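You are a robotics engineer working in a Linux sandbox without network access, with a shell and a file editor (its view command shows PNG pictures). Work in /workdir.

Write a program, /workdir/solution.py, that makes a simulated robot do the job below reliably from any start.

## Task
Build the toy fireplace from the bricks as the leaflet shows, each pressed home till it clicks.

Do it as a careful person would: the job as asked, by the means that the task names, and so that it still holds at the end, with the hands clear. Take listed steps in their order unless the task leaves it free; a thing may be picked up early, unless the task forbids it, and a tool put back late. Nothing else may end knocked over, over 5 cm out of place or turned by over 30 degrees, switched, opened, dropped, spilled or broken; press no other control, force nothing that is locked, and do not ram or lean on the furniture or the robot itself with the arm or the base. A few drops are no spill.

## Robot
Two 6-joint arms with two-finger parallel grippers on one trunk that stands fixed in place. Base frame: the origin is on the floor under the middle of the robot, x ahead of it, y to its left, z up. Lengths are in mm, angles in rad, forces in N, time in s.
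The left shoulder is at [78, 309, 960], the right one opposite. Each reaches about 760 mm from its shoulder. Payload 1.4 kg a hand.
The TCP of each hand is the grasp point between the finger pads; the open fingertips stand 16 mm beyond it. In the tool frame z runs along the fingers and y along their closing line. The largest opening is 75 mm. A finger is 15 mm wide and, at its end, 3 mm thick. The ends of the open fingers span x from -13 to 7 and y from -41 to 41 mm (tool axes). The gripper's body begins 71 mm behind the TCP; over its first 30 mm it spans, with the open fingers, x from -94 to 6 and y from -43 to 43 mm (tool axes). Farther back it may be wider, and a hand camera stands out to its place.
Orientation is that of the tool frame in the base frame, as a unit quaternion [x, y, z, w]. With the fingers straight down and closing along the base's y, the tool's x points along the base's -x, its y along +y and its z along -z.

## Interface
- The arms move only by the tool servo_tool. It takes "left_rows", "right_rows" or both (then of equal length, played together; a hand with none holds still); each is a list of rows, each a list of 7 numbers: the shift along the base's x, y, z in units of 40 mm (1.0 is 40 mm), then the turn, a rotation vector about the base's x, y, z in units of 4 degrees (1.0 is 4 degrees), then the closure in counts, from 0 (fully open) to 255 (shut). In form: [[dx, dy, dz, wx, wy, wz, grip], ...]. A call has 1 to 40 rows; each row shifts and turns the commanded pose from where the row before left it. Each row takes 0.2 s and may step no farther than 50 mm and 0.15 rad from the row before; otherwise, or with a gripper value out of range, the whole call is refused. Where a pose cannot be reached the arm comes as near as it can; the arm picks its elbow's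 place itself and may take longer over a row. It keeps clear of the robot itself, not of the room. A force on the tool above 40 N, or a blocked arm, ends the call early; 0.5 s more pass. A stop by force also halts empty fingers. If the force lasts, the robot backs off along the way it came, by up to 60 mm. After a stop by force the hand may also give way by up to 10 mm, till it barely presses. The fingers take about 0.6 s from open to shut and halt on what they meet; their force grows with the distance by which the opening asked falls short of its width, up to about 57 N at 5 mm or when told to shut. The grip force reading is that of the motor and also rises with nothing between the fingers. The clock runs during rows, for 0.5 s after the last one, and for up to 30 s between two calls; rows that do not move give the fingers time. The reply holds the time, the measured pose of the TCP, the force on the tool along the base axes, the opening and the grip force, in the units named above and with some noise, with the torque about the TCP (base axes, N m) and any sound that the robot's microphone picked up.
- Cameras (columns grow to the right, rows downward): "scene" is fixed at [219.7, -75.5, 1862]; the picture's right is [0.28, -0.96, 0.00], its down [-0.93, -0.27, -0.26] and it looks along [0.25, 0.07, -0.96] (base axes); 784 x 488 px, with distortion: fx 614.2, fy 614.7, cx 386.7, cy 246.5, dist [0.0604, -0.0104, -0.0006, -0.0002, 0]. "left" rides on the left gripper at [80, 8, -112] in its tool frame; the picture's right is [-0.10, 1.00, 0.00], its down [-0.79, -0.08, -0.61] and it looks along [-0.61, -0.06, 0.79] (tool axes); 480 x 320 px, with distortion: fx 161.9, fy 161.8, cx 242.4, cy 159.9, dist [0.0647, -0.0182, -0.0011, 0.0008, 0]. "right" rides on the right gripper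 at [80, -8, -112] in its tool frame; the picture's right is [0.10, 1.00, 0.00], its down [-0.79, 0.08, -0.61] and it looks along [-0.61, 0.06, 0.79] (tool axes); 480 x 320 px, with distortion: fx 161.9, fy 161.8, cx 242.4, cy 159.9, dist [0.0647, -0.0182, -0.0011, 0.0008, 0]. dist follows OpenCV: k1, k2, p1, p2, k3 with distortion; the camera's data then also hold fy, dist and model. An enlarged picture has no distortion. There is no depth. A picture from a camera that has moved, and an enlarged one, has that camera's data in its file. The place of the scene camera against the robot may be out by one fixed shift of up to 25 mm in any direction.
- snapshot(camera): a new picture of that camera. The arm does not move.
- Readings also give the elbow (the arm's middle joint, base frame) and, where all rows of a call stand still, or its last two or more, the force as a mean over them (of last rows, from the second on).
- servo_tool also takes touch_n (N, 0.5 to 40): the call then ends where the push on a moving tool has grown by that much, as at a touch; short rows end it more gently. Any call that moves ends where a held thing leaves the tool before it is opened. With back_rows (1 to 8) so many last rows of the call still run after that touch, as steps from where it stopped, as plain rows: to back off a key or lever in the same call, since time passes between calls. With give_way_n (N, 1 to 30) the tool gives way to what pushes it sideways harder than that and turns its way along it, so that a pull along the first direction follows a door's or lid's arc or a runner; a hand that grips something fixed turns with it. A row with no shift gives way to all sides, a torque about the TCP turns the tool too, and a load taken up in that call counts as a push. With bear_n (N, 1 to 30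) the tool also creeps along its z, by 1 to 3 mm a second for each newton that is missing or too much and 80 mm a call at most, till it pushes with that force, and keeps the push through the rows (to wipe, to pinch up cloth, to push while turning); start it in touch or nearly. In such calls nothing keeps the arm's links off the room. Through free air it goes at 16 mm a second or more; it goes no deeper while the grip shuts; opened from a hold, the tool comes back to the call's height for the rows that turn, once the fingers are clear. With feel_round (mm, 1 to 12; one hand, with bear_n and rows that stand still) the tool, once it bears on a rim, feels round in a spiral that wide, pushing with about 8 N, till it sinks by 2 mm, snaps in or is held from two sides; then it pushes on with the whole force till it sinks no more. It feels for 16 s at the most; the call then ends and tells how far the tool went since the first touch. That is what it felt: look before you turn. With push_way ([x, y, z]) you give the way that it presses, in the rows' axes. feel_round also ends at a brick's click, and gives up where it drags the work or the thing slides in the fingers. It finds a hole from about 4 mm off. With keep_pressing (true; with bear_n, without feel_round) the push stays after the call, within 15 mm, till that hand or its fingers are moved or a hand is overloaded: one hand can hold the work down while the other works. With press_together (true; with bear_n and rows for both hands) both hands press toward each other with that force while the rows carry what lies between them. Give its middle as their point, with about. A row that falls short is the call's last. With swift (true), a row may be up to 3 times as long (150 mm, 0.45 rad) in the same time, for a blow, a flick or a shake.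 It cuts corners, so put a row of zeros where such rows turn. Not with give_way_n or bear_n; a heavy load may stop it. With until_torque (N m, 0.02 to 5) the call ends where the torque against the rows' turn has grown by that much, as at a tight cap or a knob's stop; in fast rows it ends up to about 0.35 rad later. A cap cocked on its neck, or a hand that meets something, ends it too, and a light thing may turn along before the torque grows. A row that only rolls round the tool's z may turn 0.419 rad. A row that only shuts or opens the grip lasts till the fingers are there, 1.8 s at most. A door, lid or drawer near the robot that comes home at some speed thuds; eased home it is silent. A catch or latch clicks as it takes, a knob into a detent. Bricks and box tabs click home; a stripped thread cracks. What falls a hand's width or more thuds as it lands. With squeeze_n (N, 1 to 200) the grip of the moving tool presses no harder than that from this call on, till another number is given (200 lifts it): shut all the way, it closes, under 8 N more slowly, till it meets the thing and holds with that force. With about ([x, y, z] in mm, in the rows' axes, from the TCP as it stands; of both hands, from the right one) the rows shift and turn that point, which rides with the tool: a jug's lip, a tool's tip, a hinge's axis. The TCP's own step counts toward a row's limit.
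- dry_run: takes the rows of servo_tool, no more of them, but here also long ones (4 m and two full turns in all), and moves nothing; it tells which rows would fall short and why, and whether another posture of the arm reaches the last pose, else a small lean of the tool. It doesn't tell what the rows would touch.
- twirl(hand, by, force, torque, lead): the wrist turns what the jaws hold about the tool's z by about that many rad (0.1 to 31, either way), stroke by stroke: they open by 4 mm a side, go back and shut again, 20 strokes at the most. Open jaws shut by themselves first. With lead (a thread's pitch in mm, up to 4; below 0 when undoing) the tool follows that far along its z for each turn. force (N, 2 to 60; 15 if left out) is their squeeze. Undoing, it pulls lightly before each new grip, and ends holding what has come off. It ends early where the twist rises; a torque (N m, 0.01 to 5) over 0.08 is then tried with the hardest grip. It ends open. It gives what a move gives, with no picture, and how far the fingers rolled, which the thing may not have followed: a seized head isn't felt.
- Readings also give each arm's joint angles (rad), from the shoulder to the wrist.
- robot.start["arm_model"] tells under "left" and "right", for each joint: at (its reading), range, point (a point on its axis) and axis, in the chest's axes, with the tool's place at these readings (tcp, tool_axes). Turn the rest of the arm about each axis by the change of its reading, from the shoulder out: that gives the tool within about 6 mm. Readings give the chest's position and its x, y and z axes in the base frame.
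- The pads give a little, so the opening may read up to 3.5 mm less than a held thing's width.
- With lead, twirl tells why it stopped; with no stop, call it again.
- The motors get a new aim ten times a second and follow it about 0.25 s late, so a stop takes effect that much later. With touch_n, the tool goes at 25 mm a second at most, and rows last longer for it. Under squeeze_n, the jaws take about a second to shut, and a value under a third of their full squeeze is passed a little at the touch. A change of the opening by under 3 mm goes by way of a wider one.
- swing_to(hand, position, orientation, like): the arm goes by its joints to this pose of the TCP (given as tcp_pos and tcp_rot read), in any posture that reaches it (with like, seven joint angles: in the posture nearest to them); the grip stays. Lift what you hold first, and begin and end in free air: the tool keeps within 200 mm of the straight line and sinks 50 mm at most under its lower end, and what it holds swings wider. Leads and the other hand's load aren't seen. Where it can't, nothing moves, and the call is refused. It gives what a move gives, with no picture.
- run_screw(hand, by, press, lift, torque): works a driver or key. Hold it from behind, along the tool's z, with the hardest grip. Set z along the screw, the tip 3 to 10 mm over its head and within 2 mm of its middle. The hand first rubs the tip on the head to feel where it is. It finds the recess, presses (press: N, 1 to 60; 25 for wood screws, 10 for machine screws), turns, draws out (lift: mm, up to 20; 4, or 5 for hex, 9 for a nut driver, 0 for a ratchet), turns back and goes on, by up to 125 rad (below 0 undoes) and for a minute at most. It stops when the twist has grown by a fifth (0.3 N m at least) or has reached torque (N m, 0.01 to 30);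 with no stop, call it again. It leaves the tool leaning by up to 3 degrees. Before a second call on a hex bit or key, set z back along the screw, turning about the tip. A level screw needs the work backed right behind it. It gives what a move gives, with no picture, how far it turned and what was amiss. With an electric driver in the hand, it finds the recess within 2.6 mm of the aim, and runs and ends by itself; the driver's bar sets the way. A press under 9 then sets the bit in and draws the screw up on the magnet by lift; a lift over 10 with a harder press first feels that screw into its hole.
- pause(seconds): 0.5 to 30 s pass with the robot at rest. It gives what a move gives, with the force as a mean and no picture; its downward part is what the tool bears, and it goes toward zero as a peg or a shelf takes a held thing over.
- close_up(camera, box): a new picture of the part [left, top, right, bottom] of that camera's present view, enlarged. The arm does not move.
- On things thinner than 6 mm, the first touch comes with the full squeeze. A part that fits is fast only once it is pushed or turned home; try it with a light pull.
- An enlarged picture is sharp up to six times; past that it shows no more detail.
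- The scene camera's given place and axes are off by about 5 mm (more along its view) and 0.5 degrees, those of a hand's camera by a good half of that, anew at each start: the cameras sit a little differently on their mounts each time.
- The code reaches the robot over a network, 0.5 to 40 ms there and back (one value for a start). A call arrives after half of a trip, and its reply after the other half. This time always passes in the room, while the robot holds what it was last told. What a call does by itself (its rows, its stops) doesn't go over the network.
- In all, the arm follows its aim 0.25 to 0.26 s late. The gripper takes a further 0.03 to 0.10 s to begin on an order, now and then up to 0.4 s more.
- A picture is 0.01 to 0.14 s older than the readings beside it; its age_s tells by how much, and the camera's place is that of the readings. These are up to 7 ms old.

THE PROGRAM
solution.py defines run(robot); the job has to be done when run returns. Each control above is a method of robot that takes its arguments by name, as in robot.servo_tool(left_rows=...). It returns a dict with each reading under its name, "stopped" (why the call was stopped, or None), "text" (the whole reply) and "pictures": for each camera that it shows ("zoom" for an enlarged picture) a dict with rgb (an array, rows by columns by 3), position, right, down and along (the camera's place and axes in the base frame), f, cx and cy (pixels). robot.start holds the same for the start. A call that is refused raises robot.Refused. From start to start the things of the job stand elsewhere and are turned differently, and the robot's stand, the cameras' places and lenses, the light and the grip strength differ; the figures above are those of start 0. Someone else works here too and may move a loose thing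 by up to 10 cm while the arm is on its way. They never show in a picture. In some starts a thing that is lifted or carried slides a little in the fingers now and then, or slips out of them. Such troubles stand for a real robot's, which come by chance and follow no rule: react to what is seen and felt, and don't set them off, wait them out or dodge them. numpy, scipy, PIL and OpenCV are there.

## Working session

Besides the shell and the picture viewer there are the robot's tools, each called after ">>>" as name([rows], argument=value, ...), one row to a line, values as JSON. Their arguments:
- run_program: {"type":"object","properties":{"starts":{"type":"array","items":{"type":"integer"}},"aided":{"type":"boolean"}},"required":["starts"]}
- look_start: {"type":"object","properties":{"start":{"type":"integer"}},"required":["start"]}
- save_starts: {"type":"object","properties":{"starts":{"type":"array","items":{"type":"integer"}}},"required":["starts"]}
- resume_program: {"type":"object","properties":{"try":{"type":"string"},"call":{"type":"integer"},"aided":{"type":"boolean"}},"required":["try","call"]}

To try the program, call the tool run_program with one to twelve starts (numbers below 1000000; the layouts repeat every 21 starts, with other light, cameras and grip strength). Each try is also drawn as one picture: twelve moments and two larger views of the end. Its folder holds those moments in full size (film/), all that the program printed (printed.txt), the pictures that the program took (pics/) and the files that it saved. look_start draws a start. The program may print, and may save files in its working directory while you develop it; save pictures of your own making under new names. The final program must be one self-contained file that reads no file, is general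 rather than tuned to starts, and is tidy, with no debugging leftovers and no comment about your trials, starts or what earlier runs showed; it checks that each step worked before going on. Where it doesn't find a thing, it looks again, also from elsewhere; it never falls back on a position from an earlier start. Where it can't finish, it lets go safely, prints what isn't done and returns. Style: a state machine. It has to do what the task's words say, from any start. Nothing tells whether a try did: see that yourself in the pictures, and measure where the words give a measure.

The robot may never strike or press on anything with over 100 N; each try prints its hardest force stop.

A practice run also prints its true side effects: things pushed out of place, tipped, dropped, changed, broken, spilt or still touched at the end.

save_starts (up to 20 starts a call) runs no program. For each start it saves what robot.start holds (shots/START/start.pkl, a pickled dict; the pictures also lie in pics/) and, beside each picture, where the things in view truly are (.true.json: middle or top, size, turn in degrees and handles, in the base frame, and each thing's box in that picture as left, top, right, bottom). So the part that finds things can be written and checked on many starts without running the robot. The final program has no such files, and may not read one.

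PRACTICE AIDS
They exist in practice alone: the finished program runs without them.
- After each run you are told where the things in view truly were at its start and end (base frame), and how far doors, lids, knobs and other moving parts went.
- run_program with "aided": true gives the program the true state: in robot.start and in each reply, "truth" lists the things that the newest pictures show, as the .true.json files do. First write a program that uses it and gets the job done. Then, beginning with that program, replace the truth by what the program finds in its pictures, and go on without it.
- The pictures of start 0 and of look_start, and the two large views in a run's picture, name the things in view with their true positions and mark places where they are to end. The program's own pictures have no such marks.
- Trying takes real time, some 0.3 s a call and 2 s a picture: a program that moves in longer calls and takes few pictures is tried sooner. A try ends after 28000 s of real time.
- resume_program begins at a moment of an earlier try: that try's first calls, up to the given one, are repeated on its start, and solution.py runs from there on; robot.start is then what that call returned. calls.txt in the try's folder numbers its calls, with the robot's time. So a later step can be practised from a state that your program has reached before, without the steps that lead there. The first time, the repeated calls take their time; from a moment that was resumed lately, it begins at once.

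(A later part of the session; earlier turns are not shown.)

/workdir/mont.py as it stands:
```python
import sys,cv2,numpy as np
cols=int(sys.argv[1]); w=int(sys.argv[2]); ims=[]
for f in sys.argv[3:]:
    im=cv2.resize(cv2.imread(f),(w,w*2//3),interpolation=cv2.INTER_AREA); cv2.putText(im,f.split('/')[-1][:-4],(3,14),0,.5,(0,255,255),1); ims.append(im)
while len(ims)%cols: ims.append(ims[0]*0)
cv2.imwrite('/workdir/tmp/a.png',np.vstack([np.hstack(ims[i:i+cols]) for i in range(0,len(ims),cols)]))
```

```bash
cd /workdir && wc -l solution.py && sed -n 2079,2420p solution.py
```

```text
2491 solution.py

    def feel(self, touches, pushed=False):
        """Gauges a piece that stands on the model, which may have slid along with it.

        A round brick has one socket: once that is over its stud, no push fails to make it click.
        """
        move, arm = self.move, self.move.arm
        adrift = (arm.tool @ move.held - self.base @ move.target)[:2, 3]
        self.base = shift(*adrift / 2) @ self.base
        seen = self.gauge(min(8, 3 + norm(adrift) / 2))
        if not move.holding:
            return seen
        eye = (inv(self.base) @ arm.camera)[:3, 3] - carry(move.target, move.piece.shape.middle)
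        if pushed:
            touches[-1] = eye, seen, SUNK, 12 * (move.piece.shape.sockets > 1)
        else:
            touches.append((eye, seen, LEAD_IN, 12))
        off = plumb(touches)
        move.held = pose((inv(arm.tool) @ self.base)[:3, :3] @ (off - seen)) @ move.held
        return off

    def perched(self, off):
        """Whether a plate in the hand leans as it does with one end on its neighbour's edge."""
        move, shape = self.move, self.move.piece.shape
        away = np.sign(berth_of(move.goal, frozenset(self.site.built))[0][:2])
        rise = (inv(self.base) @ move.arm.tool @ move.held)[:2, 2] * away * shape.half
        return move.holding and shape.height < BRICK and off[2] > LEAD_IN + 0.4 and rise.max() > 0.45

    def nudge(self, aside, pushed):
        """Wriggles the piece sideways, so that it drops onto the studs. After a push the arm first unloads."""
        shares = np.array([0, 0, 0.3, 0.6, 0.8, 1, 1, 1, 1, 0.5, 0])
        loads = np.r_[[0.0 if pushed else 1.0] * 2, np.ones(9)]
        yaws = np.r_[0, 0, 0.5, -1, 1, -1, 1, -1, 0.9, -0.7, 0.2] * (0.5 / self.move.piece.shape.radius + 0.4 * DEG)
        self.bear(UP * STUD_HEIGHT, LIGHT_PUSH * (np.outer(shares, aside) - np.outer(loads, UP)), yaws)

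    def push_home(self, rocking):
        most = min(12 + 3 * self.move.piece.shape.sockets, 29)
        ramp = np.linspace(LIGHT_PUSH, most, 6)
        circle = np.arange(14.0 if rocking else 2)
        forces = np.r_[ramp, 0 * circle + most, ramp[-2::-2]]
        points = np.zeros((len(forces), 3))
        points[6:-3, :2] = rocking * np.c_[np.cos(circle), np.sin(circle)] * np.minimum(3 + circle, 10)[:, None]
        self.bear(0 * UP, -forces[:, None] * UP, points=points)

    def work_in(self, press):
        """Works the piece, which hangs just over its place, onto its studs. Tells if it went on."""
        move = self.move
        off = (inv(self.base) @ move.arm.tool @ move.held - move.target)[:3, 3]
        stand = move.aside + UP * STUD_HEIGHT if move.holding else np.r_[off[:2], min(off[2], STUD_HEIGHT)]
        self.bear(stand + np.outer((0.5, -1, -1, -0.5, 0), UP), np.outer((0, 0, 0, -0.5, -1), LIGHT_PUSH * UP))
        touches, bias, pushed = [], np.zeros(3), False
        off = self.feel(touches)
        for leeway in (0.55, 0.55, 0.9, 1.2, ASTRAY):
            if off[2] > SUNK and (pushed or off[2] > LEAD_IN + 0.4 or norm(off[:2]) > 0.5):
                self.nudge(bias - 0.32 * unit(off * (1, 1, 0)), pushed)
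                bias -= 0.09 * np.clip(off * (2, 2, 0), -1, 1)
                off = self.feel(touches)
            pushed = norm(off[:2]) < max(leeway, 1.2 * (off[2] < LEAD_IN + 0.4), ASTRAY * (off[2] < SUNK))
            for rocking in (False, True) if pushed and press else ():
                if not self.clicked and (off[2] < SUNK or not rocking):
                    self.push_home(rocking)
                    off = 0 * UP if self.clicked else self.feel(touches, pushed=True)
            stays = move.piece.shape.sockets > 1 and off[2] < (SUNK if press else STUD_HEIGHT + 0.5)
            went_on = self.clicked or (pushed and stays and norm(off[:2]) < 1.5)
            if self.perched(off):
                move.aside += 0.3 * berth_of(move.goal, frozenset(self.site.built))[0]
                went_on = False
                break
            if went_on or norm(off[:2]) > 6 or not SUNK < off[2] < STUD_HEIGHT + 1.5:
                break
        self.bear(off, np.zeros((1, 3)))
        return went_on

    # ------------------------------------------------------------ choosing the next state

    def tick_off(self):
        self.site.loose.remove(self.move.piece)
        self.site.built.append(self.move.goal)
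        self.site.lost.clear()
        self.setbacks = 0
        for arm in self.arms:
            arm.missed.clear()
        return State.CHOOSE

    def remedy(self):
        """What to do about a piece that was let go in its place but is not known to be home."""
        move = self.move
        if move.chances:
            move.chances -= 1
            return State.RETAKE if move.chances == 3 and not self.clicked else State.PRESS
        if self.clicked or move.flush:
            return self.tick_off()
        move.piece.place = self.base @ move.target
        self.site.lose(move.piece)
        return State.CHOOSE

    def put_back(self):
        move, place = self.move, self.site.resting_place(self.move)
        move.goal, move.target = None, move.start if place is None else place
        return State.TUMBLE if move.piece.fallen else State.SET_DOWN

    def resume(self):
        """Where to go on after a setback."""
        move = self.move
        if move and move.holding:
            if move.goal and move.piece.failures % 3 and move.arm.room(self.over_goal(UP * HOVER)) > 0:
                return State.CARRY
            return self.put_back()
        return self.remedy() if move and move.placed else State.CHOOSE

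    # ------------------------------------------------------------ the states

    def find_plate(self):
        for arm in self.in_turn():
            arm.opening = 0 if self.load(arm) else LOOKING
            for tool in self.lookouts(arm):
                self.travel(arm, tool)
                base = self.spot_plate(arm)
                if base is not None and self.site:
                    self.note_base(base)
                    self.plate_lost = False
                    return self.resume()
                if base is not None:
                    self.base = base
                    return State.CALIBRATE
        raise Trouble("the base plate is nowhere to be seen")

    def calibrate(self):
        """Learns the errors of each arm's readings by looking at the base plate from several sides."""
        sights = []
        for arm in self.in_turn():
            arm.opening, eyes, colours = LOOKING, [], []
            for roll in np.linspace(-1.5, 1.5, 6):
                tool = self.vantage(arm, self.base[:3, 3], roll)
                if tool is None:
                    continue
                self.travel(arm, tool)
                picture = arm.look_at(self.base[:3, 3], 135)
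                seen = find_base(picture, arm.camera, arm.screens())
                if seen is not None:
                    sights.append((arm, arm.read, nearest_twin(seen, inv(arm.camera) @ self.base, BASE.period)))
                    colours.append(colour_round(picture, seen))
                if len(eyes) < 3:
                    eye = find_fingers(arm.look(carry(inv(arm.mount), [(6, 0, 8)])), arm.mount, arm.width)
                    eyes += [] if eye is None else [to_twist(inv(arm.mount) @ eye)]
            if not eyes or len(colours) < 3:
                raise Trouble(f"the {arm.side} camera saw too little to be calibrated")
            arm.eye, arm.table_colour = arm.mount @ from_twist(np.median(eyes, 0)), np.median(colours, 0)
        self.base, misfits = fit_errors(sights, self.base)
        if np.sum(misfits > 6) > 1:
            raise Trouble("the sights of the base plate do not agree")
        self.site, self.plate_lost = Site(self.arms, self.base), False
        return State.SURVEY

    def survey(self):
        for arm in self.in_turn():
            for tool in self.lookouts(arm):
                self.travel(arm, tool)
                self.scan(arm)
        self.site.table.outline(self.site.plate.place)
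        return State.CHOOSE

    def search(self):
        """Takes a closer look where something was lost or not made out; if nothing is left, at the whole table."""
        site = self.site
        for piece in [piece for piece in site.loose if site.spare(piece.shape) > 0]:
            site.lose(piece)
        for place in site.leads():
            arm = site.missing() and self.stand_over(place, (130, 190))
            if arm:
                site.doubts = [doubt for doubt in site.doubts if doubt is not place]
                self.scan(arm)
        if not site.missing():
            return State.CHOOSE
        self.setbacks += 4
        if self.setbacks > PATIENCE:
            raise Trouble("not found: " + ", ".join(kind.name for kind in site.missing()))
        return State.SURVEY

    def choose(self):
        site, self.move, self.latched_before = self.site, None, self.latched
        if self.latched >= len(site.built):
            self.mendings.clear()
        elif any(self.mendings[goal] < 2 for goal in site.topmost()):
            return State.MEND
        if len(site.built) == len(GOALS):
            return State.INSPECT
        if site.missing():
            return State.SEARCH
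        self.move = site.next_move()
        self.base = site.plate.place
        self.setbacks += 0.25
        if self.move is None or self.setbacks > PATIENCE:
            raise Trouble("no way is found to go on")
        return State.DRAG if self.move.piece is site.plate else State.PICK if self.move.grasp.width else State.RAKE

    def pick(self):
        self.reach_for_piece()
        self.take_hold()
        self.move.arm.lift(HOVER)
        self.check_grip()
        return State.CARRY if self.move.goal else State.TUMBLE if self.move.piece.fallen else State.SET_DOWN

    def set_down(self):
        move, arm = self.move, self.move.arm
        self.travel(arm, shift(z=HOVER) @ move.target @ inv(move.held))
        self.look_in_hand()
        arm.follow([shift(z=-0.5) @ move.target @ inv(move.held)], pace=8, free=False)
        move.piece.place = move.start = move.target
        self.let_go(HOVER)
        self.sight(6)
        return State.CHOOSE

    def tumble(self):
        """Sets a fallen brick down turned toward upright. It tips the rest of the way, and is then looked for anew."""
        move, arm = self.move, self.move.arm
        tool = move.target @ move.grasp.tool
        self.travel(arm, shift(z=HOVER) @ tool)
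        self.look_in_hand()
        corners = np.vstack([carry(move.held, move.piece.shape.hull.corners), hand_corners(move.release)])
        arm.follow([shift(z=self.site.table.level + 1 - lowest(tool, corners)) @ tool], pace=8, free=False)
        move.piece.place = arm.tool @ move.held
        self.site.lose(move.piece)
        self.let_go(HOVER)
        return State.CHOOSE

    def drag(self):
        """Slides the base plate by two of its studs."""
        move, arm = self.move, self.move.arm
        self.reach_for_piece()
        stand = levelled(move.start, move.start[2, 3] + (move.grasp.tool - inv(move.held))[2, 3])
        way = [between(stand, levelled(move.target, stand[2, 3]), t) @ inv(move.held) for t in np.linspace(0, 1, 34)]
        arm.stroke(way[:1])
        arm.grip(move.grasp.width - 3.5, free=False)
        arm.stroke(way)
        self.note_base(levelled(arm.tool @ move.held))
        self.let_go(HOVER)
        self.look_at_model(arm)
        return State.CHOOSE

    def rake(self):
        """Slides a piece that cannot be grasped where it lies to a handier place, under the closed fingertips."""
        move, arm = self.move, self.move.arm
        pull = (move.target - move.start)[:3, 3]
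        arm.opening = 0
        self.travel(arm, shift(z=20) @ move.start @ move.grasp.tool)
        self.sight(9)
        arm.follow([shift(z=5) @ move.start @ move.grasp.tool], pace=8)
        self.sight(3)
        stands = [shift(*pull * t) @ move.start @ move.grasp.tool for t in np.linspace(0, 1, int(norm(pull) / 4))]
        arm.stroke(stands[:1] * 3 + stands)
        move.piece.place = move.start = shift(*pull) @ move.start
        arm.follow([shift(z=HOVER) @ stands[-1]], pace=15)
        self.sight(12)
        return State.CHOOSE

    def carry(self):
        """Brings the piece to just over its place."""
        move, arm, built = self.move, self.move.arm, frozenset(self.site.built)
        sidestep = berth_of(move.goal, built)[0]
        self.travel(arm, self.over_goal(sidestep + UP * headroom(move.goal, built)))
        self.latched_before = self.latched
        if not self.look_in_hand() or not fits_in(move, built):
            move.goal = None
            raise Trouble(f"the {move.piece.shape.name} does not sit right in the fingers")
        self.look_at_model(arm)
        above = self.over_goal(sidestep + UP * headroom(move.goal, built))
        if norm((above - arm.tool)[:2, 3]) > 1.5:
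            arm.follow([above], pace=6)
        self.line_up(sidestep + UP * (STUD_HEIGHT + 6), 3)
        return State.SEAT

    def seat(self):
        """Works the piece onto its studs. It is pressed home in the hand where the fingers have room for that."""
        move, built = self.move, frozenset(self.site.built)
        for _ in range(4):
            self.line_up(move.aside + berth_of(move.goal, built)[0] / 4 + UP * (STUD_HEIGHT + 2.5), 1.4)
            move.placed = True
            if self.work_in(press=move.piece.shape is not HEARTH):
                self.let_go(headroom(move.goal, built) + 10)
                return State.CHECK
            self.lift_off()
            if not fits_in(move, built):
                break
        move.goal = None
        raise Trouble(f"the {move.piece.shape.name} does not go onto its studs")

    def check(self):
        """Looks at the piece with the hand off it: it has to lie flush in its place and to have clicked."""
        move = self.move
        move.held = inv(move.arm.tool) @ self.base @ shift(z=0 if self.clicked else 2) @ move.target
        off = self.gauge(5)
        move.cocked, move.flush = (inv(self.base) @ move.arm.tool @ move.held)[2, :2], norm(off) < ASTRAY
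        if norm(off) < 6 if self.clicked else move.flush and move.chances < 5:
            return self.tick_off()
        return self.remedy()

    def press(self):
        """Pushes a piece that stands in its place home with the fingertips on its studs."""
        move = self.move
        move.arm, grasp = self.site.pressing(move, self.presses[move.goal])
        self.presses[move.goal].append(grasp)
        arm, rise = move.arm, headroom(move.goal, self.site.built)
        arm.opening, place = grasp.width, self.base @ shift(z=2) @ move.target
        self.travel(arm, shift(z=rise) @ place @ grasp.tool)
        for height in (7, 2, 2):
            move.held = inv(arm.tool) @ place
            self.gauge(5)
            place = levelled(arm.tool @ move.held)
            if norm((shift(z=height) @ place @ grasp.tool - arm.tool)[:3, 3]) > 1.6:
                arm.follow([shift(z=height) @ place @ grasp.tool], pace=6)
        move.held = inv(shift(z=-2) @ arm.tool) @ place
        self.work_in(press=True)
        arm.lift(rise)
        return State.CHECK

    def retake(self):
        """Takes a piece that does not go home off its place, to set it anew."""
        move, built = self.move, self.site.built
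        arm = move.arm = move.carrier
        tool, points = shift(z=LEAD_IN) @ move.target @ move.grasp.tool, skin_of(parts_of(built))
        wider = [move.release + extra for extra in (15, 10, 5)]
        arm.opening = first_of(width for width in wider if clearance(tool, (width,), points, 0) > 2) or move.release
        self.travel(arm, self.base @ shift(z=headroom(move.goal, built) + move.piece.shape.height) @ tool)
        for rise in (move.piece.shape.height + 2, 0):
            self.look_at_model(arm)
            arm.follow([self.base @ shift(z=rise) @ tool], pace=8)
        move.held = inv(move.grasp.tool)
        self.take_hold()
        self.lift_off()
        arm.lift(headroom(move.goal, built))
        return State.CARRY

    def mend(self):
        """A brick has popped loose: the topmost bricks are pressed again, one by one, till it clicks."""
        site = self.site
        goal = min(reversed(site.topmost()), key=self.mendings.__getitem__)
        piece = Piece(goal.shape, site.plate.place @ goal.place)
        self.mendings[goal] += 1
        site.built.remove(goal)
        site.loose.append(piece)
        self.move = Move(self.in_turn()[0], piece, None, piece.place, 0, goal.place, 0, goal)
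```

```bash
cd /workdir && d=runs/050_start3017; ./py mont.py 6 300 $(ls $d/pics/*_zoom.png | sort -V | tail -32); sed -n 2420,2491p solution.py
```

```text
        self.move = Move(self.in_turn()[0], piece, None, piece.place, 0, goal.place, 0, goal)
        self.move.placed, self.move.flush, self.move.chances = True, True, 0
        return State.PRESS

    def inspect(self):
        """Looks till each brick that shows has been seen in its place. All must still hold with the hands away."""
        if self.latched < len(GOALS):
            return State.WITHDRAW
        seen, amiss = set(), set()
        for look in range(5):
            arm = self.stand_over(self.base[:3, 3] + UP * SHELF / 2, (90, 160))
            if arm is None:
                raise Trouble("no camera gets to see the model")
            fit = self.look_at_model(arm)
            for index, goal in enumerate(self.site.built, 1):
                support = fit.support[fit.outline.owner == index]
                if len(support) > 30:
                    (seen if support.mean() > 0.35 else amiss).add(goal)
            if look and not amiss - seen:
                self.park(arm)
                self.finished = self.latched >= len(GOALS)
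                return State.WITHDRAW if self.finished else State.CHOOSE
        print("Not seen in place: " + ", ".join(goal.shape.name for goal in amiss - seen))
        return State.WITHDRAW

    def recover(self):
        """Gets the hand clear after a step that failed."""
        move = self.move
        if move:
            arm = move.arm
            move.piece.failures += 1
            arm.missed.append(arm.tool)
            arm.grip(arm.opening, free=False)
            if move.holding and arm.width < 5:
                move.holding, move.piece.place, move.chances = False, arm.tool @ move.held, 1
                move.placed = bool(move.goal) and norm((move.piece.place - self.base @ move.target)[:2, 3]) < 10
                if not move.placed:
                    self.site.lose(move.piece)
            elif move.holding and not move.placed and not self.grip_fits():
                move.goal, move.grasp = None, freehand(move.grasp.tool, arm.width)
                move.release = np.clip(arm.width + 9, move.release, WIDEST)
            elif not move.holding and move.placed:
                move.chances //= 2
            elif not move.holding and arm.width < 5:
                self.site.lose(move.piece)
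            if move.placed if move.holding else abs(arm.width - arm.opening) > 1.5:
                self.let_go(HOVER)
            else:
                arm.lift(HOVER, 1.5 * intrusion(arm.tool))
        return State.FIND_PLATE if self.plate_lost else self.resume()

    def withdraw(self):
        """Puts down what is held, takes the hands out of the way, and tells what is not done."""
        move, steps = self.move, [functools.partial(self.park, arm) for arm in self.out]
        if move:
            steps.insert(0, functools.partial(self.let_go, HOVER))
        if move and move.holding and not move.placed:
            steps.insert(0, lambda: self.step(self.put_back()))
        for step in steps:
            try:
                step()
            except Exception as trouble:
                print(f"WITHDRAW: {trouble}")
        built = self.site.built if self.site else []
        left = [goal.shape.name for goal in GOALS if goal not in built]
        left += ["the click of a brick that is in place"] * (len(built) - self.latched)
        print("The fireplace is built." if self.finished else "Not done: " + (", ".join(left) or "the last check"))
        return State.DONE


def run(robot):
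    Builder(robot).run()
```

View /workdir/tmp/a.png

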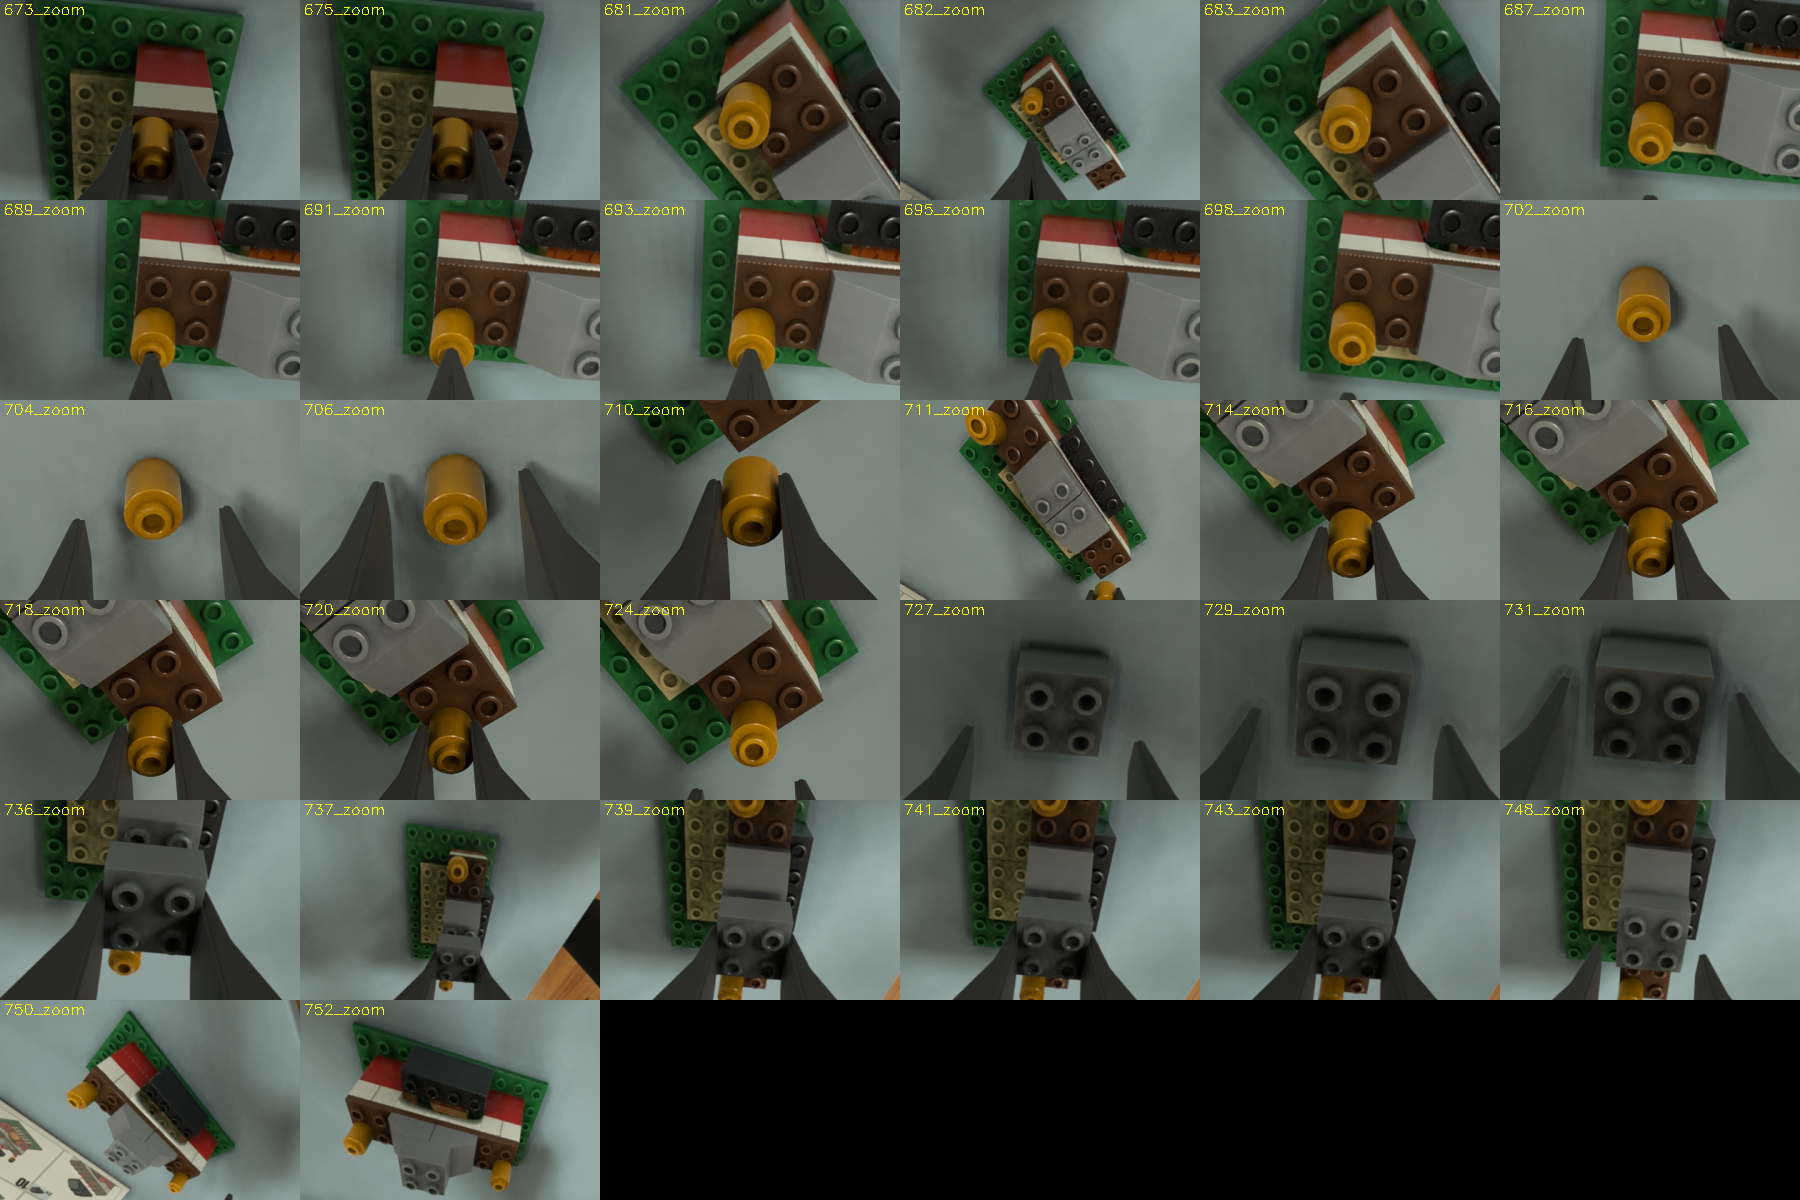

